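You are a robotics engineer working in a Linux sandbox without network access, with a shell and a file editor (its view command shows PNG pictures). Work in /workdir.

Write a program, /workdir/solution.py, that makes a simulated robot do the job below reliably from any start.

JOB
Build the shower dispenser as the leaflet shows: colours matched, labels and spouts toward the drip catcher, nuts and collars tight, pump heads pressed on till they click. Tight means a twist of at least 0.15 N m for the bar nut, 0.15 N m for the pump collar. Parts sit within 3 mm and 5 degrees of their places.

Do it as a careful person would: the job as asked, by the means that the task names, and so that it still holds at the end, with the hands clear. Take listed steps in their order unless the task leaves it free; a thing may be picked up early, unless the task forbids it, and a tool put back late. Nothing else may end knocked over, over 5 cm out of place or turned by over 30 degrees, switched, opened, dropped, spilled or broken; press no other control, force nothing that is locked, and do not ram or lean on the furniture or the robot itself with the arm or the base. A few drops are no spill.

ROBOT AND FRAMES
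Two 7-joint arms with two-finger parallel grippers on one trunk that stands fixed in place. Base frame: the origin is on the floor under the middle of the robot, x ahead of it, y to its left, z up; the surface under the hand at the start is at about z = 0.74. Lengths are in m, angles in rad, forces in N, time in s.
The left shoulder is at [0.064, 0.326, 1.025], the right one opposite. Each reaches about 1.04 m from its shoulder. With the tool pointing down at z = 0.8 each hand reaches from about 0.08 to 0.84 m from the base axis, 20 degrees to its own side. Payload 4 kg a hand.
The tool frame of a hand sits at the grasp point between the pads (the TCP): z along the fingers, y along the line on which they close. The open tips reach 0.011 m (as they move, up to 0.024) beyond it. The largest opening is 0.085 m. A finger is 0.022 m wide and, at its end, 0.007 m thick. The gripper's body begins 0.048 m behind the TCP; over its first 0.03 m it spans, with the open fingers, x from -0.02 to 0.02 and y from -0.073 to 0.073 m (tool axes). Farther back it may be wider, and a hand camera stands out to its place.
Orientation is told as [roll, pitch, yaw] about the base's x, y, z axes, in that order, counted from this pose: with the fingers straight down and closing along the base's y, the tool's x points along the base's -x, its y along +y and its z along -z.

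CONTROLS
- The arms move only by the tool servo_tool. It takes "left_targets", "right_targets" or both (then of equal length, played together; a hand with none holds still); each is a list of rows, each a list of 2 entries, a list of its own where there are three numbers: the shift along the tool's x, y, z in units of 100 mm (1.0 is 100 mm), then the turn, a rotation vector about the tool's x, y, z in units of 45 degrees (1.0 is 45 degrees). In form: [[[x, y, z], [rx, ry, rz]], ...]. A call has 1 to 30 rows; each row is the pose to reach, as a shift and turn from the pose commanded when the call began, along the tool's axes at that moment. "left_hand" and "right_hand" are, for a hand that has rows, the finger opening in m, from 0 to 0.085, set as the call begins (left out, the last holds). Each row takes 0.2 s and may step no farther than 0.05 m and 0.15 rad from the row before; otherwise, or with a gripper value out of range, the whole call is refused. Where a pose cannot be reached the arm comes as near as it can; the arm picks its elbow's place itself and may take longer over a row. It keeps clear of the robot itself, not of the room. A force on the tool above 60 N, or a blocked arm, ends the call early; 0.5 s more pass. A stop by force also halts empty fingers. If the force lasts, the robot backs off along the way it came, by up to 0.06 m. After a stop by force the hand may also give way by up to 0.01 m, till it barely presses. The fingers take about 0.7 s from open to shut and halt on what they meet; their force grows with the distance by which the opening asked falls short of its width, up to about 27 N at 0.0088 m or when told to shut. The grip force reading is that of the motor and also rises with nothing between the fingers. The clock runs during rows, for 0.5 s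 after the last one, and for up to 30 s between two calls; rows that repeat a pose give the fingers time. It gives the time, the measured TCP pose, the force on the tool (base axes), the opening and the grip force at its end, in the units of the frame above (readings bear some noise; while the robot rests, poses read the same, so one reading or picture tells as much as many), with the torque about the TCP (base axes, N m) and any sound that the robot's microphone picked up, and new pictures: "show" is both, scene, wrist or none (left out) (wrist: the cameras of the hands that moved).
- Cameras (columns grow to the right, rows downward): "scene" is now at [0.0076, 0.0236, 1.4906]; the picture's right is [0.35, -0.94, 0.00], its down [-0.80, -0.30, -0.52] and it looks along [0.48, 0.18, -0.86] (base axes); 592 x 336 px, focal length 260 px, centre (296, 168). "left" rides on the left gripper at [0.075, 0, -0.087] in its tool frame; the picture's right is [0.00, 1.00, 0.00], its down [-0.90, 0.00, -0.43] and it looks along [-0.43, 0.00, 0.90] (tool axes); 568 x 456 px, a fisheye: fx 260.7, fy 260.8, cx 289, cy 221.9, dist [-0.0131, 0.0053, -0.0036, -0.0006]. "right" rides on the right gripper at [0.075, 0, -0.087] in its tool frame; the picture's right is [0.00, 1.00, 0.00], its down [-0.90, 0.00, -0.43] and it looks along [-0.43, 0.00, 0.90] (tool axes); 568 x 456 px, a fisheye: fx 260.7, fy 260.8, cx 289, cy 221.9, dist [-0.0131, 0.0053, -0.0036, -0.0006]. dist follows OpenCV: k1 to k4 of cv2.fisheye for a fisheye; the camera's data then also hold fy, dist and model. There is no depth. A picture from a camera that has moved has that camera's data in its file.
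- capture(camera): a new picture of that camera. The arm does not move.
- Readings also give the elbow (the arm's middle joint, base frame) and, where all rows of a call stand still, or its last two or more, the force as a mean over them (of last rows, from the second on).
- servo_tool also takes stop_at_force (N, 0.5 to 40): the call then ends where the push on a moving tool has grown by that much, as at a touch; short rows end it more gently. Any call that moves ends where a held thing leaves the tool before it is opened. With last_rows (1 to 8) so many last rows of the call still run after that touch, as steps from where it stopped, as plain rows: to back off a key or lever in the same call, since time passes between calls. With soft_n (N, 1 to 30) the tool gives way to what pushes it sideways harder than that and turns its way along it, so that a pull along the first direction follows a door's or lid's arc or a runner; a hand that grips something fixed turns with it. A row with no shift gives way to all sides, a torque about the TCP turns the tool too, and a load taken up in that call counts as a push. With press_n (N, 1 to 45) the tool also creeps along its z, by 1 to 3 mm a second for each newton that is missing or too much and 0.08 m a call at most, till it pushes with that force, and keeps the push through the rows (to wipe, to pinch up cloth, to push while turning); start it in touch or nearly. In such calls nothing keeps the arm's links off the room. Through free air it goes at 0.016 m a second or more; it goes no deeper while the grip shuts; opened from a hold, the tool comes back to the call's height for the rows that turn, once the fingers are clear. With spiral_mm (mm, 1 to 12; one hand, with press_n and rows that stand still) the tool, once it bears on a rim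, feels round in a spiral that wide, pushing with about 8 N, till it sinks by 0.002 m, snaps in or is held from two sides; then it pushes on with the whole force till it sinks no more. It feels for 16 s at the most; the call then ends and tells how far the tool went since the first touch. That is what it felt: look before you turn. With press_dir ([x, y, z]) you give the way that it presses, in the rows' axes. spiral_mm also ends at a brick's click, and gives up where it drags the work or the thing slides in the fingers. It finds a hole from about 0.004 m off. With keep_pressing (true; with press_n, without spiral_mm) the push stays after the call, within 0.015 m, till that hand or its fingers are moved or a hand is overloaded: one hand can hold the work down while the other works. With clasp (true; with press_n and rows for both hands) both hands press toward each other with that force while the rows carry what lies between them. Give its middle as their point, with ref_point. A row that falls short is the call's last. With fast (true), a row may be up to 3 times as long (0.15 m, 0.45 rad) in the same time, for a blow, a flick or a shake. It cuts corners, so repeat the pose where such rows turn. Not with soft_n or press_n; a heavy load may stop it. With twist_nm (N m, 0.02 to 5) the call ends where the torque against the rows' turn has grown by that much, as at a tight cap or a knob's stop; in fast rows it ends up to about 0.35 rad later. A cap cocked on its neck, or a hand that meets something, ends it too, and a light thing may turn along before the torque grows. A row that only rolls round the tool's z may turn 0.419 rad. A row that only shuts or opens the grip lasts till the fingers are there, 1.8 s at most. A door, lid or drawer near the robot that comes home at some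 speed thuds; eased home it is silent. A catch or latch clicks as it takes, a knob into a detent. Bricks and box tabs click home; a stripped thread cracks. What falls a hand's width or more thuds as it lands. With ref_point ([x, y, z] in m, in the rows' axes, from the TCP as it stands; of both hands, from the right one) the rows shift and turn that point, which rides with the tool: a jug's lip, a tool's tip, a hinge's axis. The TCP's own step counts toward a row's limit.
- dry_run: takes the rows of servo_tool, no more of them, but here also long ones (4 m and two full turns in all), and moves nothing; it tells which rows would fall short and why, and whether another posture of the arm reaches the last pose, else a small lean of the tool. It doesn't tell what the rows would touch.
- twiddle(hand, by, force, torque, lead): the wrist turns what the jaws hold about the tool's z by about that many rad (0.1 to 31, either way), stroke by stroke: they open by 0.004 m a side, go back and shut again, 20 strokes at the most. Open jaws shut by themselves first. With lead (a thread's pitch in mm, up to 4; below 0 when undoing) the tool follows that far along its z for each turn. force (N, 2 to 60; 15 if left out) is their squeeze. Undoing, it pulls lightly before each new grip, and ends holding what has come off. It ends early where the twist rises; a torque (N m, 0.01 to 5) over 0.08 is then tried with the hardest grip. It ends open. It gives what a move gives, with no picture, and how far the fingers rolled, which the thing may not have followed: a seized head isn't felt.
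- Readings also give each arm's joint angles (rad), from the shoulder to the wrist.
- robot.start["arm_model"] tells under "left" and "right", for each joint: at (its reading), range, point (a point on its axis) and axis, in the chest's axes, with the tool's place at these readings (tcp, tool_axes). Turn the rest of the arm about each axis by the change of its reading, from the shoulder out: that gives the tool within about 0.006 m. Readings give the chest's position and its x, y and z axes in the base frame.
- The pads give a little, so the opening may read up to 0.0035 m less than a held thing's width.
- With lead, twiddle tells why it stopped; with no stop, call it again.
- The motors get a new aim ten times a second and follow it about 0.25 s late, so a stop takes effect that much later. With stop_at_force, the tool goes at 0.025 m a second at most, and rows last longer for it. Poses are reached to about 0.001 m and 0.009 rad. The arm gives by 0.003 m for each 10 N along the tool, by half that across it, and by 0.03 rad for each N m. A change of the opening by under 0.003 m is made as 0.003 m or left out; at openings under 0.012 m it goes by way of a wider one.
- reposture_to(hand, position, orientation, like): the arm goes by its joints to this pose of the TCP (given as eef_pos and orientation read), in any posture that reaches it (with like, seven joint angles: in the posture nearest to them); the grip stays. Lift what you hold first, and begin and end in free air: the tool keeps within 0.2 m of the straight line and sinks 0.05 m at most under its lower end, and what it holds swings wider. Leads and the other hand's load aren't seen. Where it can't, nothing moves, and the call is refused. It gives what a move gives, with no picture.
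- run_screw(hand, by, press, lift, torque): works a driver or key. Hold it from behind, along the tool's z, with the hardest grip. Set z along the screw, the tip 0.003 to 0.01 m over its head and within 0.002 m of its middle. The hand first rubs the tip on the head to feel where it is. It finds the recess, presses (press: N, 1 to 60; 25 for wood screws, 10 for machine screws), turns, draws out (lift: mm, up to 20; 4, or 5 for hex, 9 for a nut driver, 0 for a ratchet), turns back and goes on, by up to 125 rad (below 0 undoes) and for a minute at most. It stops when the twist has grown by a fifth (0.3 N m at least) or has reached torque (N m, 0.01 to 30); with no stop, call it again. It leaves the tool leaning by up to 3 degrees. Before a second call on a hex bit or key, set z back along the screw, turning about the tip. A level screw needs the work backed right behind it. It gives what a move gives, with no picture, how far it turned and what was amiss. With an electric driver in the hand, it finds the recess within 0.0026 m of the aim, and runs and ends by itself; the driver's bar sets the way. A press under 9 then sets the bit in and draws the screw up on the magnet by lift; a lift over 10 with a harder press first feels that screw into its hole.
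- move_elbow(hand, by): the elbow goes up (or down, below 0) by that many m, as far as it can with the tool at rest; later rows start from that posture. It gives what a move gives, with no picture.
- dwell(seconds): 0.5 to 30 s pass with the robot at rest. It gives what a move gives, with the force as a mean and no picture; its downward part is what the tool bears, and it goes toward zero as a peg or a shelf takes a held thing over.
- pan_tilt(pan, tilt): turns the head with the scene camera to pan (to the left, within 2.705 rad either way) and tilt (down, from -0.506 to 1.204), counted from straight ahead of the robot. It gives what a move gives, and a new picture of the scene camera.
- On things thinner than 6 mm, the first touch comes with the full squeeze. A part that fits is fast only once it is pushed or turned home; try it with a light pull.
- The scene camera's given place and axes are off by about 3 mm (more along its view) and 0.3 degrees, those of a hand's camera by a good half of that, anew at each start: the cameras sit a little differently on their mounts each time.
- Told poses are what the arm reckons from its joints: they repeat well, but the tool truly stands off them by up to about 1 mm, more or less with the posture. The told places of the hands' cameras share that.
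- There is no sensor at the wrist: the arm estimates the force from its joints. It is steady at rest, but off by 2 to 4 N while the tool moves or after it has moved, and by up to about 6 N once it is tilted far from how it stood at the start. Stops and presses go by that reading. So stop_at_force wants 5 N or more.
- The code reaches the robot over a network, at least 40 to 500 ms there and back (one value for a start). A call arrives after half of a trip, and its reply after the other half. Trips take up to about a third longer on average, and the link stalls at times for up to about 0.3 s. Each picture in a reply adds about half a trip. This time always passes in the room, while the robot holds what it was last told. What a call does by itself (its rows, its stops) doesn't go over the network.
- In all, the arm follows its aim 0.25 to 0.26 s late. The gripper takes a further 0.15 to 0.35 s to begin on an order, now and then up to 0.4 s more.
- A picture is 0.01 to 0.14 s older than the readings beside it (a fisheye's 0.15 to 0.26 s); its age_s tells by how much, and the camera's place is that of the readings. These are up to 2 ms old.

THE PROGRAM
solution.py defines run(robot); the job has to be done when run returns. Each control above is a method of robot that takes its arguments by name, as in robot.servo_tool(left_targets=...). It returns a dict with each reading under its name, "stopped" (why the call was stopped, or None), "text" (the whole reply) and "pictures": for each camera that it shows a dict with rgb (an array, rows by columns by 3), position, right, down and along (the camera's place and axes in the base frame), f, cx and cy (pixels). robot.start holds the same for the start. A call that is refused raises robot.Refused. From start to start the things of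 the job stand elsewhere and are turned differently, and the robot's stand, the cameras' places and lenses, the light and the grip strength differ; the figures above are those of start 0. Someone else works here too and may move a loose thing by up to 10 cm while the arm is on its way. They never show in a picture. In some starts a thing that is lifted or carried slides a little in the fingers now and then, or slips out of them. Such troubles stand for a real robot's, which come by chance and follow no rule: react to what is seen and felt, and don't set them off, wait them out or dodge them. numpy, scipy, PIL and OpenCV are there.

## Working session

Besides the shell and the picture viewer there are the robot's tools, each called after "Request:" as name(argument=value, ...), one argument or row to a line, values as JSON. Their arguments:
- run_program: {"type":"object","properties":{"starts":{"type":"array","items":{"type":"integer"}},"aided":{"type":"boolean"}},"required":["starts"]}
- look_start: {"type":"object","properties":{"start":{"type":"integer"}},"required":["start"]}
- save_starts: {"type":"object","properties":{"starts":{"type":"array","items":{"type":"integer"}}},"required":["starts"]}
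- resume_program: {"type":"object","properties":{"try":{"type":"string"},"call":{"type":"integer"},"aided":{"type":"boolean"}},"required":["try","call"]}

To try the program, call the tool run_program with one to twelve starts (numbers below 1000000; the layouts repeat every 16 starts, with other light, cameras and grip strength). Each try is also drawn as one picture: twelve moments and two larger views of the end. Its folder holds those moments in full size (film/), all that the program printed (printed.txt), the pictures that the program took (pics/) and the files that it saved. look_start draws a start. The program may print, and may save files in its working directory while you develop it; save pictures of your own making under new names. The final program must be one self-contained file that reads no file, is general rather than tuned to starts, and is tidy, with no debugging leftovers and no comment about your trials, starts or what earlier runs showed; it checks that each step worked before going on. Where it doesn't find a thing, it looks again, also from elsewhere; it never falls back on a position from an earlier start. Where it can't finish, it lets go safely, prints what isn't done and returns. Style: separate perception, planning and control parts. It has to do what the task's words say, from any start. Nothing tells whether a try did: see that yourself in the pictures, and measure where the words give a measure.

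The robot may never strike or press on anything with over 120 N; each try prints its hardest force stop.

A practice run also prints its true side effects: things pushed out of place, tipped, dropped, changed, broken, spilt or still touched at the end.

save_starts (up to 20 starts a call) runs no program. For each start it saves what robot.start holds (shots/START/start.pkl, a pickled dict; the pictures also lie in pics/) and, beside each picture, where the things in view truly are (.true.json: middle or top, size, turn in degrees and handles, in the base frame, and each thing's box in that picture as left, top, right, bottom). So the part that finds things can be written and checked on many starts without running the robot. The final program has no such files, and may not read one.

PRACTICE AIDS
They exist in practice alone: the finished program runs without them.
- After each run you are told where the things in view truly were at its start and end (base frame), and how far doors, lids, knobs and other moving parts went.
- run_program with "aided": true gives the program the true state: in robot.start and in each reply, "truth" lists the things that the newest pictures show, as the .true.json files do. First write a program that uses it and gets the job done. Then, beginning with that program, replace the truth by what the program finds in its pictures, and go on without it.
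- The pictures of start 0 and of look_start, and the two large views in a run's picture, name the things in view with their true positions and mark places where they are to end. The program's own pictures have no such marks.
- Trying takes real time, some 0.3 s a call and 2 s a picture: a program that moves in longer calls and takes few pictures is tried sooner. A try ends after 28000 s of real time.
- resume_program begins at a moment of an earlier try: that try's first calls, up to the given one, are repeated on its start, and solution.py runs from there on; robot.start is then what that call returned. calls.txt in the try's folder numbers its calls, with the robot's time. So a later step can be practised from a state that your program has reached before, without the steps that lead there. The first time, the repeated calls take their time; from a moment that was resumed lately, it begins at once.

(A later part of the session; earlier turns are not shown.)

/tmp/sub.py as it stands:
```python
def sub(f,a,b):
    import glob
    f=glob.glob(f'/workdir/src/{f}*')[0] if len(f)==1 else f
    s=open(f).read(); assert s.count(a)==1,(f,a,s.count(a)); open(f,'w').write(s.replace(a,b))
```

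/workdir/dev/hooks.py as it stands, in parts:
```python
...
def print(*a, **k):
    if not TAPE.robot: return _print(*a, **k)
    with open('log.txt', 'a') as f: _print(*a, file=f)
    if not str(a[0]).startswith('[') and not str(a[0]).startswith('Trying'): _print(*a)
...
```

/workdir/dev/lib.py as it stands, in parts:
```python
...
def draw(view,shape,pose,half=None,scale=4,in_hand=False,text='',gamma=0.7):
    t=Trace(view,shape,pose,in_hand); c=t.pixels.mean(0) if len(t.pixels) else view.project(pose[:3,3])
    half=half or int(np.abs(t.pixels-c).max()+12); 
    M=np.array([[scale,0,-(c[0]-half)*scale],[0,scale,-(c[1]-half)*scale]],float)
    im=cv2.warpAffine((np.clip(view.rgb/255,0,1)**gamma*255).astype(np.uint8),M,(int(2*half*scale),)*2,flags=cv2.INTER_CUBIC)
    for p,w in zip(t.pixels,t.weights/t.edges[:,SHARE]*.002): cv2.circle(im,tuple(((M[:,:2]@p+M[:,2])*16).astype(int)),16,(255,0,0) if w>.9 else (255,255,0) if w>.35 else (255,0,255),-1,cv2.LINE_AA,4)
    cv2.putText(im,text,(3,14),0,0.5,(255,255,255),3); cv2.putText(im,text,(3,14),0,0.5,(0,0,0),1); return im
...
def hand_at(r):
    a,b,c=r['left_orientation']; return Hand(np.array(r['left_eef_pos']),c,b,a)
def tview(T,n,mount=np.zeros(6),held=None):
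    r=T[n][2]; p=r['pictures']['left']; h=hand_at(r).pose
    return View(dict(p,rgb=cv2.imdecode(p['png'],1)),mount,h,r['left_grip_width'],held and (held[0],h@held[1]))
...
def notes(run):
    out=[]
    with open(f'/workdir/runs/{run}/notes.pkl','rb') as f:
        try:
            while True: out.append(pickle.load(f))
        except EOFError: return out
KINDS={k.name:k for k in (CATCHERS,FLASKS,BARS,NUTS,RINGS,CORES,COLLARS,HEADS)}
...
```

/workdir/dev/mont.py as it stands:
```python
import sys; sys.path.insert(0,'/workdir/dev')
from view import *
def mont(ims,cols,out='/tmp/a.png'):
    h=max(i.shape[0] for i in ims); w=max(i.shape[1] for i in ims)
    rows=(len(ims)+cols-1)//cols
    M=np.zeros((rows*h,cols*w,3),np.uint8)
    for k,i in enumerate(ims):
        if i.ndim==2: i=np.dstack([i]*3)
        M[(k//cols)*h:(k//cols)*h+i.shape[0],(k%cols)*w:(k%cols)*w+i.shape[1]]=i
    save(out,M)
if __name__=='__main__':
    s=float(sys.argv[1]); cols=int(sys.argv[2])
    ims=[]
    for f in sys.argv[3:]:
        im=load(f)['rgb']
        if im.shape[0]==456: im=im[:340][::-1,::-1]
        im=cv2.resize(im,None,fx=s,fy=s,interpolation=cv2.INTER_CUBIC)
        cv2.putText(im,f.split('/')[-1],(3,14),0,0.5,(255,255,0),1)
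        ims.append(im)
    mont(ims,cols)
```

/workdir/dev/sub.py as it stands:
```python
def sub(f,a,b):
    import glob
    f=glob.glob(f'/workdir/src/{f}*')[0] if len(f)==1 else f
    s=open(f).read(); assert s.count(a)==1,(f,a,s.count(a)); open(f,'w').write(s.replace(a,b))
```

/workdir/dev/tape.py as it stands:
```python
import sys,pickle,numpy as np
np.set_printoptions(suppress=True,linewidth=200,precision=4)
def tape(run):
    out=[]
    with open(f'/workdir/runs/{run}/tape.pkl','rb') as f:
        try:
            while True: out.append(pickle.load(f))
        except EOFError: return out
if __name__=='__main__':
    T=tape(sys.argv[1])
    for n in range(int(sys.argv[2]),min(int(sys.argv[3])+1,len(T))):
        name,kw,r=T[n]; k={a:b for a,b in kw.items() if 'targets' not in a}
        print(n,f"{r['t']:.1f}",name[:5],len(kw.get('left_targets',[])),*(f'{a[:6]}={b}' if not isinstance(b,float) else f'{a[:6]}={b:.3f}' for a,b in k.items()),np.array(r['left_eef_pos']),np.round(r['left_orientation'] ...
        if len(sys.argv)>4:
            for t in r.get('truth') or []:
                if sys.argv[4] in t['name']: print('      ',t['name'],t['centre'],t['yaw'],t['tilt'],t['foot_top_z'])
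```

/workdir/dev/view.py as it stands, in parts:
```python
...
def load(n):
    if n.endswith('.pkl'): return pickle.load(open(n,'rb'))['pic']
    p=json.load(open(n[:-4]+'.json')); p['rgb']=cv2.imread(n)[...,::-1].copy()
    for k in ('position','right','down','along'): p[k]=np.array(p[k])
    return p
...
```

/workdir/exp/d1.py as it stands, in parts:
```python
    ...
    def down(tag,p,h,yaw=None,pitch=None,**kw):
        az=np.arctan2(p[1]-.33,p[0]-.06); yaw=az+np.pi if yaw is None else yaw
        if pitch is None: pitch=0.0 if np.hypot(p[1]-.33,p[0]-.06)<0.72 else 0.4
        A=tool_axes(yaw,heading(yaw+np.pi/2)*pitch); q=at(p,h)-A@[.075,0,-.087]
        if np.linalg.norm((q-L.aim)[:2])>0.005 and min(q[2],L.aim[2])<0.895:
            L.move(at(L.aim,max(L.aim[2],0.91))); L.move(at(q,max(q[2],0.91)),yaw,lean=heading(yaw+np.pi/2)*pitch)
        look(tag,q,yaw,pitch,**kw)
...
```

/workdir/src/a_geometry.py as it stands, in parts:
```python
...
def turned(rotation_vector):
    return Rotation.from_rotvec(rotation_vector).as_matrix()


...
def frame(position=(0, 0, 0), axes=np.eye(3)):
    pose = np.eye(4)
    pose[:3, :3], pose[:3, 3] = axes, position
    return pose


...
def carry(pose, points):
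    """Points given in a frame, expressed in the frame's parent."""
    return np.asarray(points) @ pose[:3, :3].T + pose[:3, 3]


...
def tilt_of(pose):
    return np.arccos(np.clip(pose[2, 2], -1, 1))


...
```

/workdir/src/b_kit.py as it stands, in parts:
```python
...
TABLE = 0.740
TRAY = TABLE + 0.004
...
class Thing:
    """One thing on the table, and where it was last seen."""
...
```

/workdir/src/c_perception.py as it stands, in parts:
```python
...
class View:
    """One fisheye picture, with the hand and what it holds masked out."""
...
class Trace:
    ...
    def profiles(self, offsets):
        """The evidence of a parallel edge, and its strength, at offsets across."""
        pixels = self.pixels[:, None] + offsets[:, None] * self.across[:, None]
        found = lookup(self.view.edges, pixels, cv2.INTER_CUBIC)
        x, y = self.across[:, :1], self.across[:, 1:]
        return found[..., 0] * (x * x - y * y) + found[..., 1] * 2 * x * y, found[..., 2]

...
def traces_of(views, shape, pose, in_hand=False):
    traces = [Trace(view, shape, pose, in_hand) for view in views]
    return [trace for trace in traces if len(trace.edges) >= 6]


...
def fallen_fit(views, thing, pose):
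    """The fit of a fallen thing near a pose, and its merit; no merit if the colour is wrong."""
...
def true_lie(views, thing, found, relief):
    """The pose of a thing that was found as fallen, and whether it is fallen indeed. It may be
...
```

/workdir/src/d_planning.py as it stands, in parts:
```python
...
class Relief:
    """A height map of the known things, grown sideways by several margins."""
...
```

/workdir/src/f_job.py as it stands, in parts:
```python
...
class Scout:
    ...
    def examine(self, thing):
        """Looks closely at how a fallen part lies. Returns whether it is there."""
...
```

```bash
cd /workdir && tail -25 dev/lib.py | head -12; cat > /tmp/t71.py <<'E'
from lib import *
import os
cv2.setNumThreads(1)
# all examine() searches of collars and nuts in past runs: fits both ways up
ims=[]
for d in sorted(glob.glob('/workdir/runs/03*_start*')+glob.glob('/workdir/runs/02[89]_start*')):
    run=os.path.basename(d)
    if not os.path.exists(d+'/notes.pkl'): continue
    N=notes(run); T=None
    for i,(tag,n,k) in enumerate(N):
        if tag!='searched' or not k['ok']: continue
        a=[k2 for t2,n2,k2 in N[:i] if t2=='search'][-1]
        if a['kind'] not in sys.argv[1:]: continue
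        T=T or tape(run)
        V=[tview(T,m,a['mount']) for m in [m for m in range(n+1) if T[m][2]['pictures']][-a['views']:]]
        t=Thing(KINDS[a['kind']],None,k['pose']); s=t.kind.rescue.solid
        f=fallen_fit(V,t,k['pose'])[1]; g=fallen_fit(V,t,k['pose']@frame(2*s.middle,turned([np.pi,0,0])))[1]
        print(run,n,a['kind'],[f'{np.degrees(tilt_of(x.pose)):.0f} {x.score:.2f} {x.seen:.2f} m {(x.score-.4)*x.seen:.2f}' for x in (f,g)],flush=True)
        for v in V:
            ims.append(draw(v,s,f.pose,half=36,scale=2.5,text=f'{run[1:3]}/{run[9:]} {n}')[...,::-1])
        ims+= [ims[-1]*0]*(4-len(V))
_m=__import__('mont'); _m.mont(ims,8)
E
dev/py /tmp/t71.py collar
```

```text
        for b in t.shape.blocks: cv2.polylines(im,[cv2.convexHull(px(carry(t.pose,b.corners())))],True,(0,0,255) if t.fallen else (0,0,0),1)
    for p in extra:
        for q in px(np.atleast_2d(p)): cv2.circle(im,tuple(map(int,q)),1,(255,0,0),-1)
    cv2.imwrite(path,im); return im
def search_at(run,call,T=None,mask=True):
    """the inputs of the search that ended at this call"""
    T=T or tape(run); a=[k for tag,n,k in notes(run) if tag=='search' and n==call][0]
    known=[Thing(ALL[n],None,p,sh and Shape([Block(*x) for x in sh[0]],sh[1],ALL[n].shape.period)) for n,p,sh in a['known']]
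    V=[tview(T,n,a['mount']) for n in [n for n in range(call+1) if T[n][2]['pictures']][-a['views']:]]
    if mask:
        for v in V: v.ignore(known)
    return V,Thing(KINDS[a['kind']],a['colour'],a['pose'],fallen=True),known,a
028_start48 520 collar ['1 0.87 3.25 m 1.53', '179 0.65 4.06 m 1.01']
028_start48 577 collar ['1 0.85 3.25 m 1.46', '179 0.60 4.06 m 0.81']
028_start48 613 collar ['1 0.87 3.25 m 1.52', '179 0.61 4.06 m 0.85']
028_start48 730 collar ['90 0.64 3.63 m 0.87', '90 0.65 3.63 m 0.89']
028_start48 759 collar ['178 0.78 4.06 m 1.53', '2 0.79 3.25 m 1.26']
028_start48 788 collar ['90 0.63 3.63 m 0.85', '90 0.62 3.25 m 0.72']
028_start48 817 collar ['2 0.87 3.25 m 1.54', '179 0.62 4.06 m 0.90']
028_start56 660 collar ['0 0.85 3.25 m 1.46', '179 0.60 4.06 m 0.82']
028_start56 724 collar ['1 0.84 3.25 m 1.44', '179 0.61 4.06 m 0.84']
028_start57 687 collar ['40 0.56 3.25 m 0.52', '146 0.52 4.06 m 0.50']
028_start57 757 collar ['5 0.85 3.25 m 1.46', '176 0.65 4.06 m 1.03']
028_start63 620 collar ['33 0.55 3.25 m 0.48', '155 0.51 4.06 m 0.43']
028_start63 639 collar ['22 0.55 3.25 m 0.48', '156 0.51 4.06 m 0.45']
028_start63 666 collar ['174 0.71 4.06 m 1.27', '7 0.77 3.25 m 1.22']
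028_start63 695 collar ['90 0.63 3.63 m 0.84', '90 0.64 3.63 m 0.85']
028_start63 724 collar ['178 0.79 4.06 m 1.57', '1 0.78 3.25 m 1.23']
028_start63 776 collar ['174 0.72 4.06 m 1.32', '6 0.75 3.25 m 1.14']
028_start63 806 collar ['90 0.53 1.85 m 0.25', '90 0.53 1.85 m 0.25']
028_start63 835 collar ['178 0.72 4.06 m 1.30', '2 0.71 3.25 m 0.99']
028_start63 865 collar ['90 0.55 1.85 m 0.27', '90 0.54 1.85 m 0.27']
028_start63 894 collar ['178 0.71 4.06 m 1.26', '1 0.70 3.25 m 0.98']
028_start63 923 collar ['90 0.56 1.85 m 0.29', '96 0.46 3.63 m 0.22']
032_start139 384 collar ['90 0.68 3.63 m 1.00', '90 0.69 3.25 m 0.93']
032_start139 413 collar ['90 0.58 3.63 m 0.65', '90 0.63 3.25 m 0.73']
032_start139 442 collar ['1 0.74 3.25 m 1.11', '179 0.74 4.06 m 1.39']
```

View /tmp/a.png

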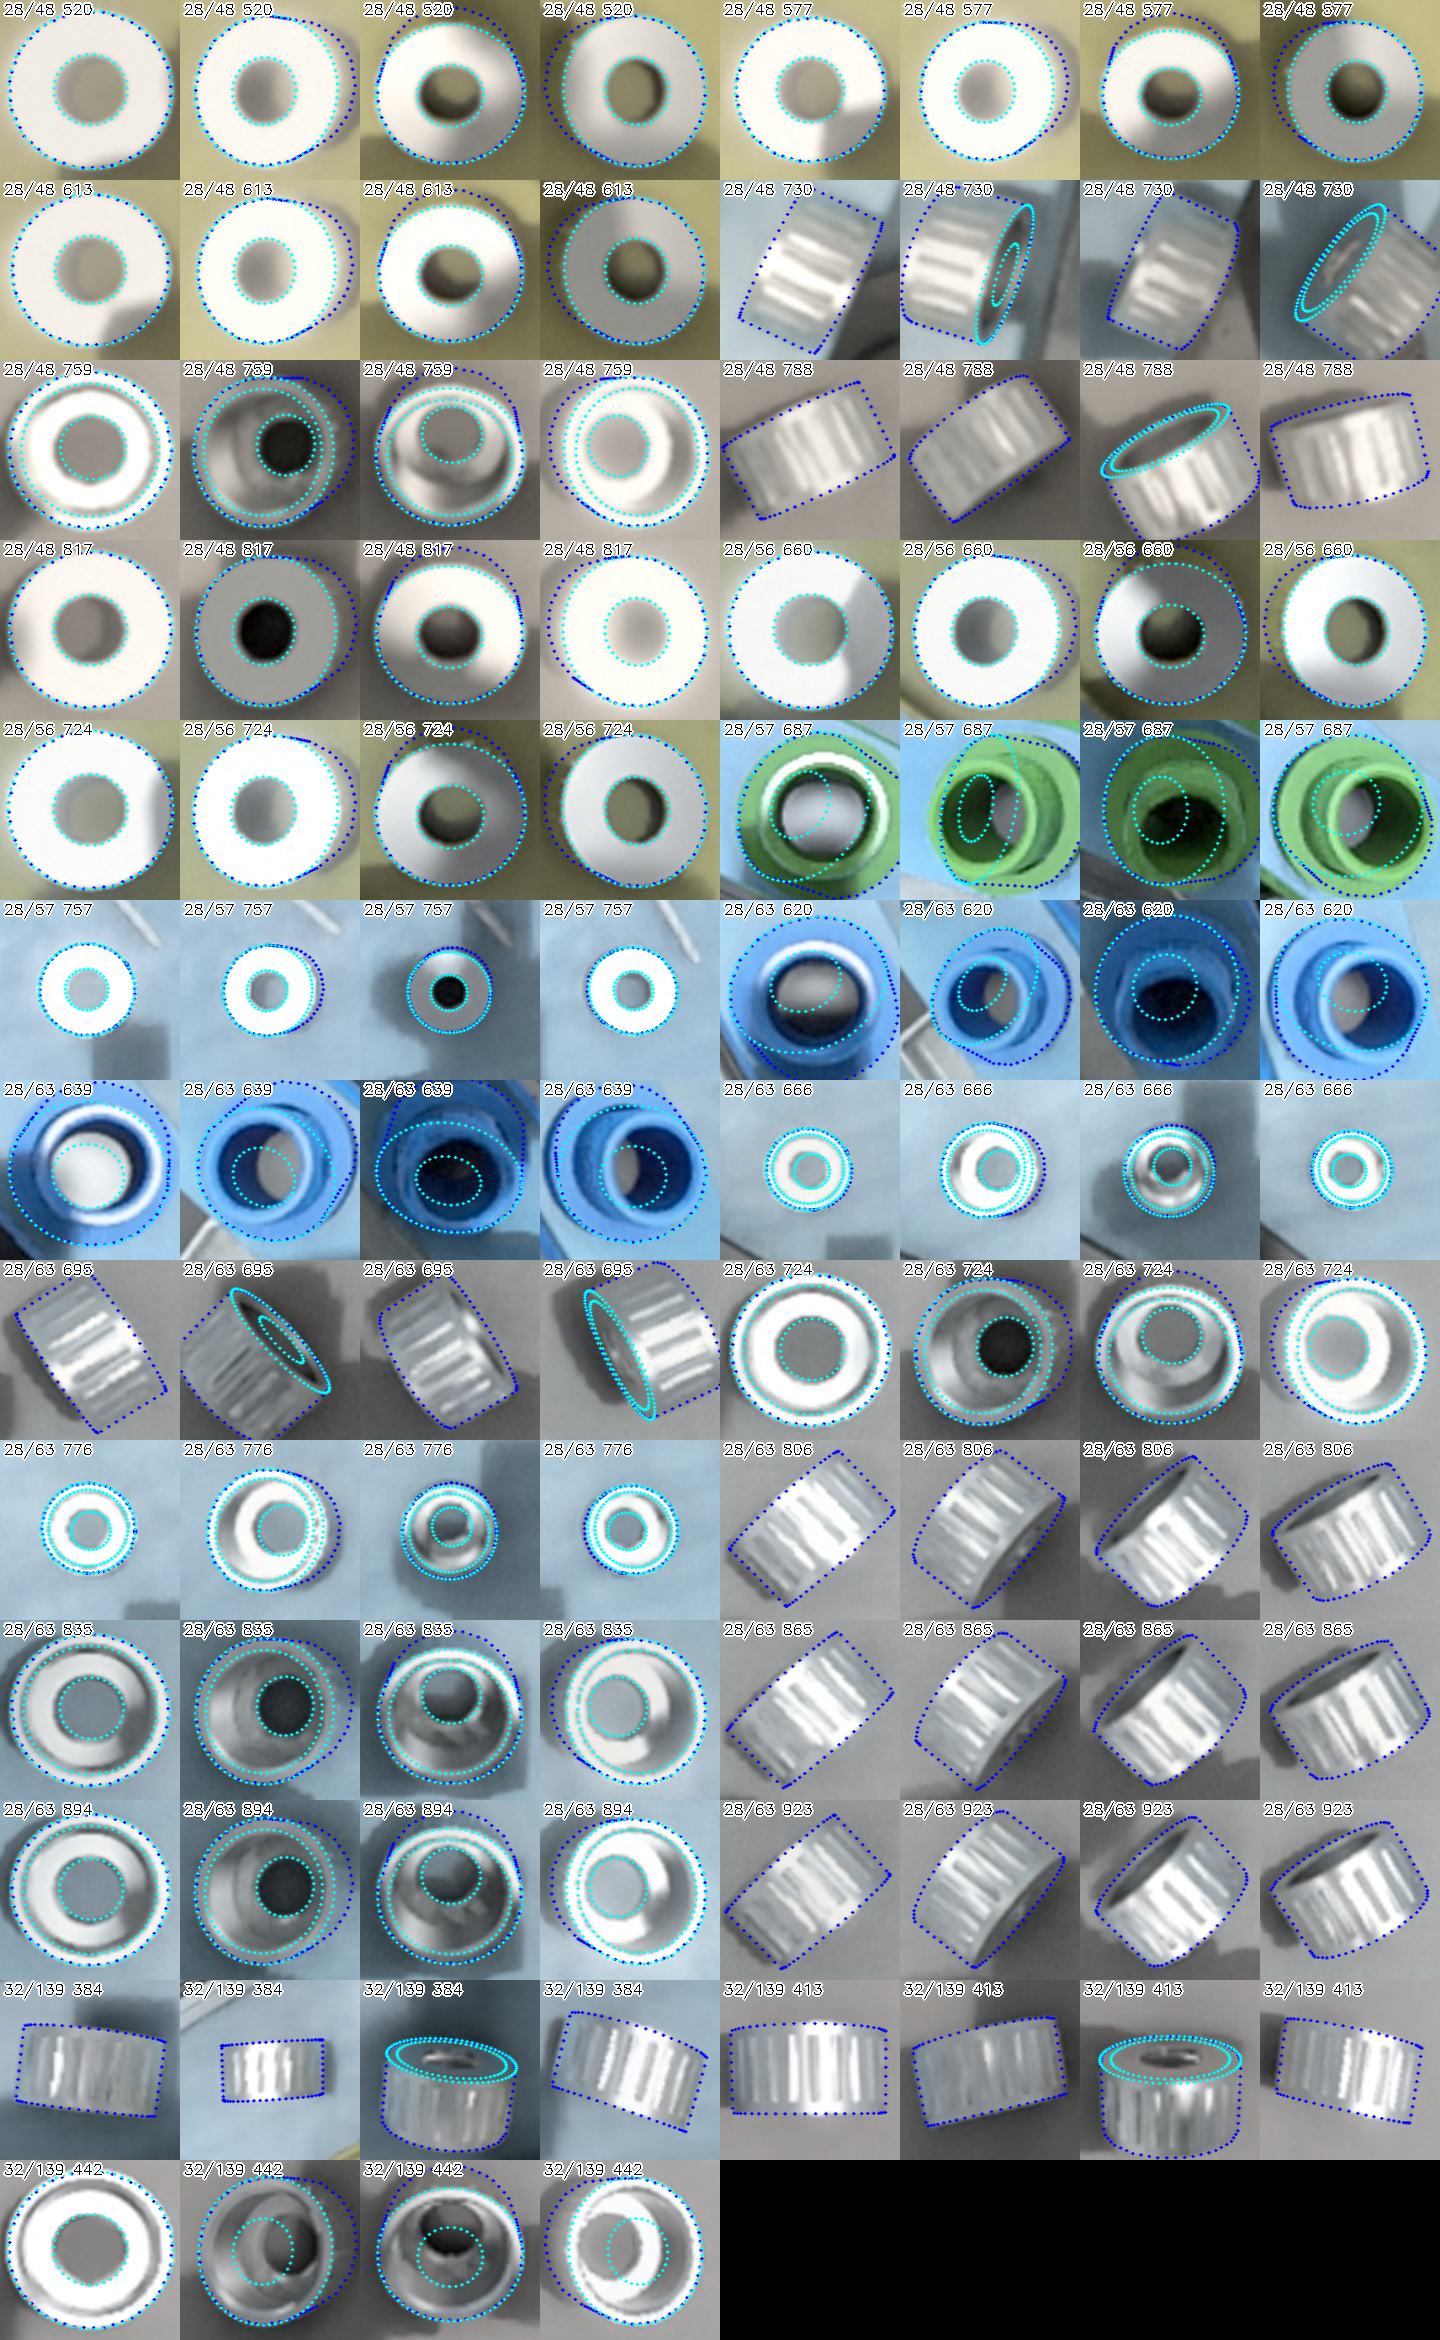

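```bash
cd /workdir && dev/py /tmp/t71.py nut | grep -v start136 ; cp /tmp/a.png /tmp/nuts.png; dev/py /tmp/t71.py "pump head"
```

```text
028_start48 154 nut ['1 0.86 2.99 m 1.36', '178 0.78 3.17 m 1.22']
028_start48 183 nut ['2 0.85 2.99 m 1.34', '178 0.78 3.19 m 1.21']
028_start56 153 nut ['1 0.38 2.99 m -0.06', '178 0.38 3.16 m -0.07']
028_start56 170 nut ['173 0.71 3.21 m 0.99', '3 0.73 2.99 m 0.99']
028_start56 174 nut ['7 0.73 2.99 m 0.99', '172 0.69 3.21 m 0.93']
028_start56 178 nut ['23 0.64 2.99 m 0.71', '157 0.61 3.23 m 0.67']
028_start56 182 nut ['172 0.70 3.21 m 0.97', '7 0.75 2.99 m 1.04']
028_start56 186 nut ['1 0.72 2.99 m 0.97', '177 0.70 3.19 m 0.95']
028_start56 190 nut ['1 0.74 2.99 m 1.03', '180 0.72 3.19 m 1.02']
028_start57 197 nut ['2 0.72 2.99 m 0.95', '178 0.66 3.21 m 0.82']
028_start57 226 nut ['2 0.85 2.99 m 1.35', '177 0.77 3.19 m 1.18']
028_start63 160 nut ['0 0.83 2.99 m 1.28', '180 0.78 3.19 m 1.20']
029_start105 173 nut ['0 0.82 2.99 m 1.25', '180 0.80 3.19 m 1.26']
029_start105 202 nut ['1 0.83 2.99 m 1.29', '179 0.80 3.19 m 1.29']
029_start105 231 nut ['2 0.82 2.99 m 1.24', '179 0.79 3.21 m 1.24']
029_start105 261 nut ['2 0.82 2.99 m 1.25', '179 0.78 3.19 m 1.22']
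029_start105 290 nut ['2 0.82 2.99 m 1.25', '179 0.79 3.19 m 1.24']
029_start105 319 nut ['1 0.81 2.99 m 1.23', '179 0.79 3.21 m 1.24']
029_start105 348 nut ['1 0.82 2.99 m 1.25', '179 0.80 3.19 m 1.27']
029_start105 378 nut ['1 0.81 2.99 m 1.23', '180 0.79 3.19 m 1.24']
029_start105 407 nut ['2 0.81 2.99 m 1.23', '179 0.77 3.21 m 1.20']
029_start105 437 nut ['0 0.81 2.99 m 1.22', '180 0.79 3.19 m 1.25']
029_start105 467 nut ['1 0.82 2.99 m 1.25', '179 0.78 3.19 m 1.23']
029_start105 496 nut ['1 0.82 2.99 m 1.25', '180 0.79 3.21 m 1.25']
029_start105 526 nut ['1 0.83 2.99 m 1.28', '179 0.79 3.19 m 1.25']
030_start102 136 nut ['0 0.82 2.99 m 1.26', '179 0.74 3.21 m 1.09']
030_start105 120 nut ['179 0.68 3.19 m 0.88', '1 0.68 2.99 m 0.85']
030_start105 149 nut ['91 0.62 3.16 m 0.69', '91 0.51 3.10 m 0.35']
030_start105 178 nut ['1 0.86 2.99 m 1.37', '179 0.77 3.21 m 1.19']
030_start108 150 nut ['0 0.81 2.99 m 1.21', '180 0.72 3.21 m 1.04']
030_start115 131 nut ['179 0.83 3.21 m 1.37', '1 0.84 2.99 m 1.32']
030_start115 160 nut ['179 0.76 3.21 m 1.16', '2 0.79 2.99 m 1.17']
030_start115 189 nut ['91 0.53 3.10 m 0.41', '87 0.46 2.99 m 0.18']
030_start115 218 nut ['1 0.83 2.99 m 1.28', '179 0.75 3.21 m 1.14']
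031_start112 174 nut ['1 0.83 2.99 m 1.28', '179 0.75 3.21 m 1.11']
028_start48 885 pump head ['172 0.71 1.98 m 0.61', '6 0.30 1.71 m -0.17']
028_start48 915 pump head ['96 0.37 1.52 m -0.04', '83 0.31 1.74 m -0.15']
028_start48 938 pump head ['88 0.32 1.51 m -0.12', '78 0.25 1.80 m -0.27']
028_start48 1101 pump head ['4 0.73 1.68 m 0.55', '173 0.24 1.98 m -0.33']
028_start48 1163 pump head ['89 0.40 1.84 m -0.00', '82 0.30 1.77 m -0.17']
028_start48 1179 pump head ['88 0.46 1.81 m 0.11', '92 0.29 2.05 m -0.22']
028_start48 1202 pump head ['96 0.45 1.77 m 0.10', '86 0.38 1.84 m -0.05']
028_start48 1224 pump head ['90 0.41 2.05 m 0.02', '86 0.33 1.84 m -0.13']
028_start48 1246 pump head ['88 0.44 2.06 m 0.07', '95 0.33 1.54 m -0.10']
028_start48 1269 pump head ['92 0.42 1.83 m 0.03', '88 0.27 2.06 m -0.26']
028_start48 1285 pump head ['90 0.46 1.86 m 0.11', '91 0.30 2.05 m -0.20']
028_start56 818 pump head ['93 0.40 1.51 m -0.00', '90 0.32 1.79 m -0.14']
028_start63 1068 pump head ['20 0.71 1.68 m 0.53', '160 0.20 1.94 m -0.38']
028_start63 1097 pump head ['16 0.69 1.68 m 0.49', '166 0.20 1.95 m -0.39']
029_start102 462 pump head ['87 0.65 1.80 m 0.44', '91 0.19 2.05 m -0.43']
029_start102 478 pump head ['86 0.66 1.80 m 0.47', '104 0.19 2.05 m -0.43']
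029_start102 494 pump head ['87 0.65 1.80 m 0.45', '84 0.17 1.77 m -0.41']
029_start102 510 pump head ['87 0.65 1.81 m 0.45', '88 0.22 2.06 m -0.37']
029_start102 526 pump head ['86 0.65 1.80 m 0.44', '87 0.19 1.79 m -0.37']
029_start102 542 pump head ['85 0.64 1.80 m 0.44', '96 0.16 2.00 m -0.47']
029_start102 558 pump head ['87 0.66 1.81 m 0.47', '89 0.19 2.05 m -0.42']
029_start102 574 pump head ['86 0.65 1.81 m 0.45', '90 0.18 2.05 m -0.45']
029_start102 590 pump head ['87 0.66 1.80 m 0.46', '93 0.17 2.03 m -0.47']
029_start102 606 pump head ['88 0.64 1.83 m 0.44', '94 0.17 2.04 m -0.48']
029_start102 622 pump head ['86 0.65 1.81 m 0.45', '96 0.18 2.00 m -0.44']
029_start108 488 pump head ['174 0.61 1.98 m 0.43', '6 0.18 1.71 m -0.38']
029_start108 517 pump head ['174 0.60 1.93 m 0.38', '10 0.16 1.68 m -0.40']
029_start108 547 pump head ['90 0.44 2.02 m 0.07', '85 0.19 1.80 m -0.38']
029_start108 651 pump head ['83 0.48 1.54 m 0.12', '97 0.44 2.08 m 0.08']
029_start108 917 pump head ['87 0.24 2.05 m -0.32', '95 0.18 1.84 m -0.41']
029_start108 2076 pump head ['99 0.30 1.84 m -0.18', '82 0.22 2.07 m -0.37']
029_start108 2092 pump head ['88 0.28 2.02 m -0.25', '86 0.19 1.78 m -0.37']
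029_start108 2108 pump head ['97 0.30 1.84 m -0.18', '85 0.21 2.03 m -0.39']
029_start108 2248 pump head ['97 0.27 1.84 m -0.24', '87 0.22 2.03 m -0.37']
029_start108 2264 pump head ['86 0.19 2.05 m -0.43', '92 0.31 1.78 m -0.16']
030_start102 279 pump head ['175 0.71 1.98 m 0.62', '10 0.30 1.70 m -0.17']
030_start102 309 pump head ['92 0.54 2.05 m 0.28', '87 0.19 1.84 m -0.38']
030_start105 312 pump head ['178 0.65 2.00 m 0.51', '8 0.26 1.71 m -0.24']
030_start105 341 pump head ['91 0.38 1.78 m -0.03', '75 0.32 1.78 m -0.15']
030_start105 386 pump head ['173 0.61 1.98 m 0.41', '5 0.24 1.74 m -0.28']
030_start105 415 pump head ['92 0.53 2.05 m 0.28', '92 0.17 1.86 m -0.43']
030_start105 441 pump head ['16 0.68 1.68 m 0.47', '156 0.24 1.98 m -0.33']
030_start105 500 pump head ['171 0.58 1.98 m 0.35', '9 0.19 1.70 m -0.36']
030_start105 516 pump head ['169 0.59 1.97 m 0.37', '16 0.19 1.68 m -0.35']
030_start105 532 pump head ['170 0.58 1.98 m 0.36', '7 0.19 1.70 m -0.36']
030_start105 548 pump head ['170 0.57 1.98 m 0.33', '10 0.19 1.68 m -0.35']
030_start105 564 pump head ['170 0.57 1.98 m 0.34', '12 0.18 1.68 m -0.37']
030_start105 580 pump head ['172 0.59 1.98 m 0.38', '16 0.22 1.67 m -0.30']
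030_start108 257 pump head ['0 0.67 1.68 m 0.46', '169 0.19 1.98 m -0.43']
030_start108 306 pump head ['5 0.67 1.71 m 0.47', '161 0.19 1.96 m -0.42']
030_start108 340 pump head ['176 0.65 1.96 m 0.49', '5 0.27 1.71 m -0.22']
030_start108 370 pump head ['96 0.49 2.05 m 0.17', '87 0.13 1.86 m -0.51']
030_start108 399 pump head ['19 0.60 1.68 m 0.33', '167 0.21 1.96 m -0.37']
030_start108 450 pump head ['175 0.44 1.93 m 0.08', '10 0.12 1.68 m -0.48']
030_start108 473 pump head ['179 0.46 1.95 m 0.12', '12 0.11 1.71 m -0.49']
030_start108 496 pump head ['176 0.50 2.01 m 0.20', '3 0.12 1.70 m -0.47']
030_start108 519 pump head ['177 0.51 1.95 m 0.22', '9 0.15 1.68 m -0.43']
030_start108 542 pump head ['178 0.51 1.96 m 0.22', '4 0.15 1.68 m -0.43']
030_start115 357 pump head ['64 0.69 1.81 m 0.53', '120 0.15 2.00 m -0.51']
030_start115 368 pump head ['64 0.69 1.81 m 0.53', '121 0.15 2.01 m -0.50']
030_start115 379 pump head ['64 0.69 1.81 m 0.52', '115 0.18 2.05 m -0.45']
030_start115 390 pump head ['64 0.69 1.81 m 0.53', '121 0.14 2.01 m -0.52']
030_start115 401 pump head ['64 0.67 1.81 m 0.50', '123 0.21 2.05 m -0.40']
030_start115 412 pump head ['64 0.68 1.81 m 0.50', '120 0.14 2.02 m -0.52']
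032_start118 438 pump head ['3 0.71 1.70 m 0.53', '178 0.18 1.98 m -0.43']
032_start118 488 pump head ['72 0.64 1.86 m 0.45', '107 0.19 2.05 m -0.44']
032_start118 518 pump head ['90 0.59 1.84 m 0.35', '91 0.22 2.03 m -0.36']
032_start118 548 pump head ['15 0.68 1.68 m 0.47', '163 0.24 1.93 m -0.32']
```

View /tmp/nuts.png

```text
read_image /tmp/nuts.png failed: ret.returncode=1, ret.stderr=b'convert: the picture is 1440x4140 pixels; each side may be at most 4096\n'
```

```bash
cd /workdir && cat > /tmp/t72.py <<'E'
from lib import *
import os
cv2.setNumThreads(1)
C={'collar':[('028_start48',520,0),('028_start48',577,0),('028_start48',817,0),('028_start56',660,0),('028_start57',757,0),('028_start48',759,1),('028_start63',666,1),('028_start63',724,1),('028_start63',776,1),('028_start63',835,1),('028_start63',894,1),('032_start139',442,1),
 ('028_start48',730,'s'),('028_start48',788,'s'),('028_start63',695,'s'),('028_start63',806,'s'),('028_start63',865,'s'),('028_start63',923,'s'),('032_start139',384,'s'),('032_start139',413,'s')],
'nut':[('028_start48',154,0),('028_start48',183,0),('028_start57',197,0),('028_start57',226,0),('028_start63',160,0),('030_start102',136,0),('030_start105',178,0),('030_start108',150,0),('030_start115',218,0),('031_start112',174,0),
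('029_start105',173,1),('029_start105',202,1),('029_start105',261,1),('029_start105',378,1),('029_start105',407,1),('029_start105',526,1),('030_start105',120,1),('030_start115',131,1),('030_start115',160,1),('030_start105',149,'s'),('030_start115',189,'s'),('032_start136',221,'s')]}
out=[]
for kind in C:
  for run,n,lab in C[kind]:
    N=notes(run); i=[j for j,(tag,m,k) in enumerate(N) if tag=='searched' and m==n][0]; k=N[i][2]
    a=[k2 for t2,n2,k2 in N[:i] if t2=='search'][-1]; T=tape(run)
    pics=[(T[m][2]['pictures']['left'],hand_at(T[m][2]).pose,T[m][2]['left_grip_width']) for m in [m for m in range(n+1) if T[m][2]['pictures']][-a['views']:]]
    out.append((kind,run,n,lab,k['pose'],a['mount'],pics))
pickle.dump(out,open('/tmp/ways.pkl','wb'))
E
dev/py /tmp/t72.py; cat > /tmp/t73.py <<'E'
from lib import *
cv2.setNumThreads(1)
for kind,run,n,lab,pose,mount,pics in pickle.load(open('/tmp/ways.pkl','rb')):
    V=[View(dict(p,rgb=cv2.imdecode(p['png'],1)),mount,h,w) for p,h,w in pics]
    t=Thing(KINDS[kind],None,pose); s=t.kind.rescue.solid
    F=[fallen_fit(V,t,p)[1] for p in (pose,pose@frame(2*s.middle,turned([np.pi,0,0])))]
    if lab!='s': 
        F.sort(key=lambda f:-f.pose[2,2])
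    R=[]
    for f in F:
        tr=traces_of(V,s,f.pose); tot=sum(x.seen for x in tr)/4
        e=np.concatenate([x.profiles(np.array([-.5,0,.5]))[0].max(1) for x in tr]); w=np.concatenate([x.weights for x in tr])
        R.append((np.average(e,weights=w),tot,f.seen))
    print(kind,run[1:3],run[9:],n,lab,' | '.join(f'{a:.2f} {b:.2f}' for a,b,c in R),'old %.2f'%((R[0][0]-.4)*R[0][2]-(R[1][0]-.4)*R[1][2]),*('%.2f'%((R[0][0]-b)*R[0][1]-(R[1][0]-b)*R[1][1]) for b in (.2,.3,.4,.5)))
E
dev/py /tmp/t73.py
```

```text
collar 28 48 520 0 0.87 3.13 | 0.65 3.94 old 0.52 0.33 0.42 0.50 0.58
collar 28 48 577 0 0.85 3.13 | 0.60 3.94 old 0.66 0.46 0.54 0.63 0.71
collar 28 48 817 0 0.87 3.13 | 0.62 3.94 old 0.64 0.44 0.52 0.61 0.69
collar 28 56 660 0 0.85 3.13 | 0.60 3.94 old 0.64 0.45 0.53 0.61 0.70
collar 28 57 757 0 0.86 3.25 | 0.65 3.94 old 0.48 0.37 0.44 0.51 0.58
collar 28 48 759 1 0.79 3.13 | 0.78 3.94 old -0.27 -0.43 -0.35 -0.27 -0.19
collar 28 63 666 1 0.77 3.25 | 0.71 4.06 old -0.06 -0.22 -0.14 -0.06 0.03
collar 28 63 724 1 0.78 3.13 | 0.79 3.94 old -0.34 -0.50 -0.42 -0.34 -0.25
collar 28 63 776 1 0.75 3.25 | 0.72 4.06 old -0.17 -0.33 -0.25 -0.17 -0.09
collar 28 63 835 1 0.71 3.13 | 0.72 3.94 old -0.30 -0.46 -0.38 -0.30 -0.22
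collar 28 63 894 1 0.70 3.13 | 0.71 3.94 old -0.27 -0.44 -0.36 -0.27 -0.19
collar 32 139 442 1 0.74 3.13 | 0.74 3.94 old -0.29 -0.45 -0.37 -0.29 -0.20
collar 28 48 730 s 0.64 2.60 | 0.65 2.60 old -0.02 -0.02 -0.02 -0.02 -0.02
collar 28 48 788 s 0.63 2.29 | 0.62 2.20 old 0.13 0.07 0.06 0.05 0.04
collar 28 63 695 s 0.63 2.64 | 0.64 2.64 old -0.01 -0.01 -0.01 -0.01 -0.01
collar 28 63 806 s 0.54 1.85 | 0.53 1.85 old 0.00 0.00 0.00 0.00 0.00
collar 28 63 865 s 0.55 1.81 | 0.54 1.81 old 0.00 0.00 0.00 0.00 0.00
collar 28 63 923 s 0.56 1.85 | 0.46 2.74 old 0.07 -0.06 0.03 0.12 0.21
collar 32 139 384 s 0.68 2.21 | 0.69 2.11 old 0.07 0.02 0.01 0.00 -0.01
collar 32 139 413 s 0.58 2.17 | 0.63 2.07 old -0.08 -0.06 -0.07 -0.08 -0.09
nut 28 48 154 0 0.86 2.90 | 0.78 3.03 old 0.14 0.13 0.14 0.16 0.17
nut 28 48 183 0 0.85 2.90 | 0.78 3.05 old 0.13 0.12 0.13 0.15 0.16
nut 28 57 197 0 0.72 2.90 | 0.66 3.03 old 0.12 0.11 0.13 0.14 0.15
nut 28 57 226 0 0.85 2.90 | 0.77 3.04 old 0.17 0.16 0.17 0.19 0.20
nut 28 63 160 0 0.83 2.90 | 0.77 3.02 old 0.09 0.08 0.10 0.11 0.12
nut 30 102 136 0 0.82 2.90 | 0.74 3.06 old 0.16 0.14 0.16 0.18 0.19
nut 30 105 178 0 0.86 2.90 | 0.77 3.06 old 0.18 0.17 0.18 0.20 0.22
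nut 30 108 150 0 0.81 2.90 | 0.73 3.06 old 0.17 0.15 0.16 0.18 0.20
nut 30 115 218 0 0.83 2.90 | 0.76 3.05 old 0.14 0.13 0.14 0.16 0.17
nut 31 112 174 0 0.83 2.90 | 0.75 3.06 old 0.18 0.16 0.18 0.19 0.21
nut 29 105 173 1 0.82 2.90 | 0.79 3.06 old -0.01 -0.03 -0.01 0.00 0.02
nut 29 105 202 1 0.83 2.90 | 0.80 3.05 old -0.01 -0.02 -0.00 0.01 0.03
nut 29 105 261 1 0.82 2.90 | 0.78 3.06 old 0.02 0.00 0.02 0.03 0.05
nut 29 105 378 1 0.81 2.90 | 0.79 3.05 old -0.01 -0.02 -0.01 0.01 0.02
nut 29 105 407 1 0.81 2.90 | 0.77 3.05 old 0.03 0.02 0.03 0.05 0.06
nut 29 105 526 1 0.83 2.90 | 0.79 3.05 old 0.03 0.02 0.04 0.05 0.07
nut 30 105 120 1 0.68 2.90 | 0.68 3.06 old -0.04 -0.06 -0.04 -0.03 -0.01
nut 30 115 131 1 0.84 2.89 | 0.83 3.05 old -0.05 -0.06 -0.04 -0.03 -0.01
nut 30 115 160 1 0.79 2.90 | 0.76 3.06 old 0.02 0.01 0.03 0.04 0.06
nut 30 105 149 s 0.62 2.53 | 0.51 2.50 old 0.34 0.27 0.27 0.27 0.26
nut 30 115 189 s 0.53 2.22 | 0.46 2.20 old 0.23 0.16 0.16 0.16 0.16
nut 32 136 221 s 0.63 2.41 | 0.51 2.43 old 0.34 0.26 0.27 0.27 0.27
```

```bash
cd /workdir && dev/py /tmp/t71.py "drip catcher"; cat > /tmp/e.py <<'E'
from sub import sub
sub('c','''    the other way up. In doubt, it rests on the floor and lies as it was set down."""
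    def merit(option):
        as_set_down = 0 if thing.strayed else option[0].pose[:3, 2] @ thing.pose[:3, 2]
        return (option[0].score - 0.4) * option[0].seen + 0.15 * as_set_down
''','''    the other way up, which shows best where it stands, though the plainer top matches more
    readily. In doubt, it rests on the floor and lies as it was set down."""
    def merit(option):
        up = option[0].pose[:3, 2]
        as_set_down = 0 if thing.strayed else up @ thing.pose[:3, 2] * (0.15 - 0.1 * abs(up[2]))
        return (option[0].score - 0.4) * option[0].seen + as_set_down - 0.03 * up[2]
''')
E
dev/py /tmp/e.py; cat > /tmp/t74.py <<'E'
from lib import *
cv2.setNumThreads(1)
R=Relief([])
R.heights[:]=TRAY
for kind,run,n,lab,pose,mount,pics in pickle.load(open('/tmp/ways.pkl','rb')):
    if lab=='s': continue
    V=[View(dict(p,rgb=cv2.imdecode(p['png'],1)),mount,h,w) for p,h,w in pics]
    t=Thing(KINDS[kind],None,pose); s=t.kind.rescue.solid
    f=fallen_fit(V,t,pose)[1]; out=[]
    R.heights[:]=TRAY if carry(f.pose,s.hull)[:,2].min()>TABLE+.002 else TABLE
    for strayed,p in ((True,np.eye(4)),(False,np.eye(4)),(False,frame((0,0,0),turned([np.pi,0,0])))):
        t.strayed,t.pose=strayed,p; q,fallen=true_lie(V,t,f,R); out.append(f'{np.degrees(tilt_of(q)):.0f}{"F" if fallen else ""}')
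    print(kind,run[1:3],run[9:],n,lab,out)
E
dev/py /tmp/t74.py
```

```text
028_start57 67 drip catcher ['1 0.80 2.77 m 1.11', '180 0.80 2.02 m 0.81']
029_start109 57 drip catcher ['3 0.81 2.77 m 1.13', '178 0.83 2.02 m 0.86']
029_start109 91 drip catcher ['3 0.81 2.77 m 1.13', '178 0.82 2.02 m 0.85']
031_start118 57 drip catcher ['3 0.83 2.77 m 1.18', '178 0.84 2.02 m 0.89']
collar 28 48 520 0 ['0', '0', '0']
collar 28 48 577 0 ['0', '0', '0']
collar 28 48 817 0 ['0', '0', '0']
collar 28 56 660 0 ['0', '0', '0']
collar 28 57 757 0 ['0', '0', '0']
collar 28 48 759 1 ['180F', '180F', '180F']
collar 28 63 666 1 ['180F', '180F', '180F']
collar 28 63 724 1 ['180F', '180F', '180F']
collar 28 63 776 1 ['180F', '180F', '180F']
collar 28 63 835 1 ['180F', '180F', '180F']
collar 28 63 894 1 ['180F', '180F', '180F']
collar 32 139 442 1 ['180F', '180F', '180F']
nut 28 48 154 0 ['1F', '1F', '178F']
nut 28 48 183 0 ['0', '0', '0']
nut 28 57 197 0 ['2F', '2F', '178F']
nut 28 57 226 0 ['0', '0', '0']
nut 28 63 160 0 ['0', '0', '0']
nut 30 102 136 0 ['0', '0', '0']
nut 30 105 178 0 ['0', '0', '0']
nut 30 108 150 0 ['0', '0', '0']
nut 30 115 218 0 ['0', '0', '0']
nut 31 112 174 0 ['0', '0', '0']
nut 29 105 173 1 ['0', '0', '179F']
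nut 29 105 202 1 ['179F', '0', '179F']
nut 29 105 261 1 ['179F', '2F', '179F']
nut 29 105 378 1 ['180F', '1F', '180F']
nut 29 105 407 1 ['0', '0', '179F']
nut 29 105 526 1 ['179F', '1F', '179F']
nut 30 105 120 1 ['179F', '1F', '179F']
nut 30 115 131 1 ['180F', '180F', '180F']
nut 30 115 160 1 ['180F', '180F', '180F']
```

```bash
cd /workdir && (dev/py /tmp/t64.py 0 > /tmp/o0 & dev/py /tmp/t64.py 1 > /tmp/o1; wait; cat /tmp/o0 /tmp/o1 | cut -c1-170)
```

```text
start105 173 nut 180 ['1 0.81 2.84 m 1.18', '179 0.79 3.05 m 1.18'] -> 180 True [ 0.2972 -0.144   0.7505] moved 20.5
start105 261 nut 180 ['2 0.82 2.99 m 1.25', '179 0.78 3.19 m 1.22'] -> 180 True [0.4587 0.6084 0.7505] moved 20.6
start48 154 nut 0 ['1 0.87 2.50 m 1.19', '179 0.81 2.65 m 1.08'] -> 1 True [0.3367 0.0537 0.7596] moved 0.0
start57 197 nut 0 ['2 0.76 2.61 m 0.94', '177 0.68 2.80 m 0.79'] -> 2 True [0.3956 0.0555 0.7686] moved 0.0
start63 160 nut 0 ['0 0.83 2.99 m 1.28', '175 0.77 3.17 m 1.18'] -> 0 False [0.5247 0.0769 0.7465] moved 0.5
start108 517 pump head 180 ['174 0.59 2.00 m 0.38', '10 0.16 1.68 m -0.40'] -> 180 True [0.51   0.5854 0.7565] moved 2.8
start102 462 pump head 90 ['87 0.65 1.81 m 0.46', '105 0.16 2.02 m -0.49'] -> 90 True [ 0.5294 -0.0737  0.753 ] moved 2.0
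start48 788 collar 90 ['90 0.63 3.63 m 0.85', '90 0.62 3.25 m 0.72'] -> 90 True [0.4596 0.6035 0.7606] moved 0.2
start63 666 collar 180 ['7 0.77 3.25 m 1.21', '172 0.70 4.06 m 1.23'] -> 180 True [0.4937 0.127  0.749 ] moved 33.2
start111 97 flask 90 ['90 0.74 1.44 m 0.49', '88 0.33 1.52 m -0.11'] -> 90 True [0.3868 0.3301 0.7648] moved 0.5
start105 202 nut 180 ['1 0.83 2.99 m 1.29', '179 0.80 3.19 m 1.29'] -> 180 True [0.4604 0.6087 0.7505] moved 20.6
start105 378 nut 180 ['1 0.81 2.99 m 1.23', '180 0.79 3.19 m 1.24'] -> 180 True [0.4594 0.6083 0.7505] moved 20.6
start48 183 nut 0 ['2 0.85 2.99 m 1.34', '178 0.78 3.19 m 1.20'] -> 0 False [0.5068 0.6028 0.7505] moved 0.8
start57 226 nut 0 ['2 0.85 2.99 m 1.35', '177 0.77 3.21 m 1.19'] -> 0 False [0.4613 0.605  0.7505] moved 0.7
start108 547 pump head 90 ['90 0.43 2.03 m 0.07', '85 0.19 1.80 m -0.38'] -> 90 True [0.5103 0.5902 0.7529] moved 13.3
start108 488 pump head 180 ['175 0.61 2.00 m 0.43', '6 0.18 1.71 m -0.38'] -> 180 True [0.6223 0.2214 0.7525] moved 1.7
start48 759 collar 180 ['2 0.79 3.25 m 1.26', '178 0.78 4.06 m 1.53'] -> 180 True [0.4625 0.6034 0.753 ] moved 32.7
start48 817 collar 0 ['1 0.87 3.25 m 1.54', '179 0.62 4.06 m 0.90'] -> 0 False [0.417  0.6383 0.753 ] moved 1.0
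start63 923 collar 90 ['90 0.58 1.85 m 0.34', '90 0.55 3.25 m 0.50'] -> 90 True [0.5192 0.4672 0.7603] moved 0.8
start111 168 flask 0 ['0 0.81 1.63 m 0.67', '179 0.42 1.27 m 0.03'] -> 0 False [0.48  0.747 0.804] moved 0.5
```

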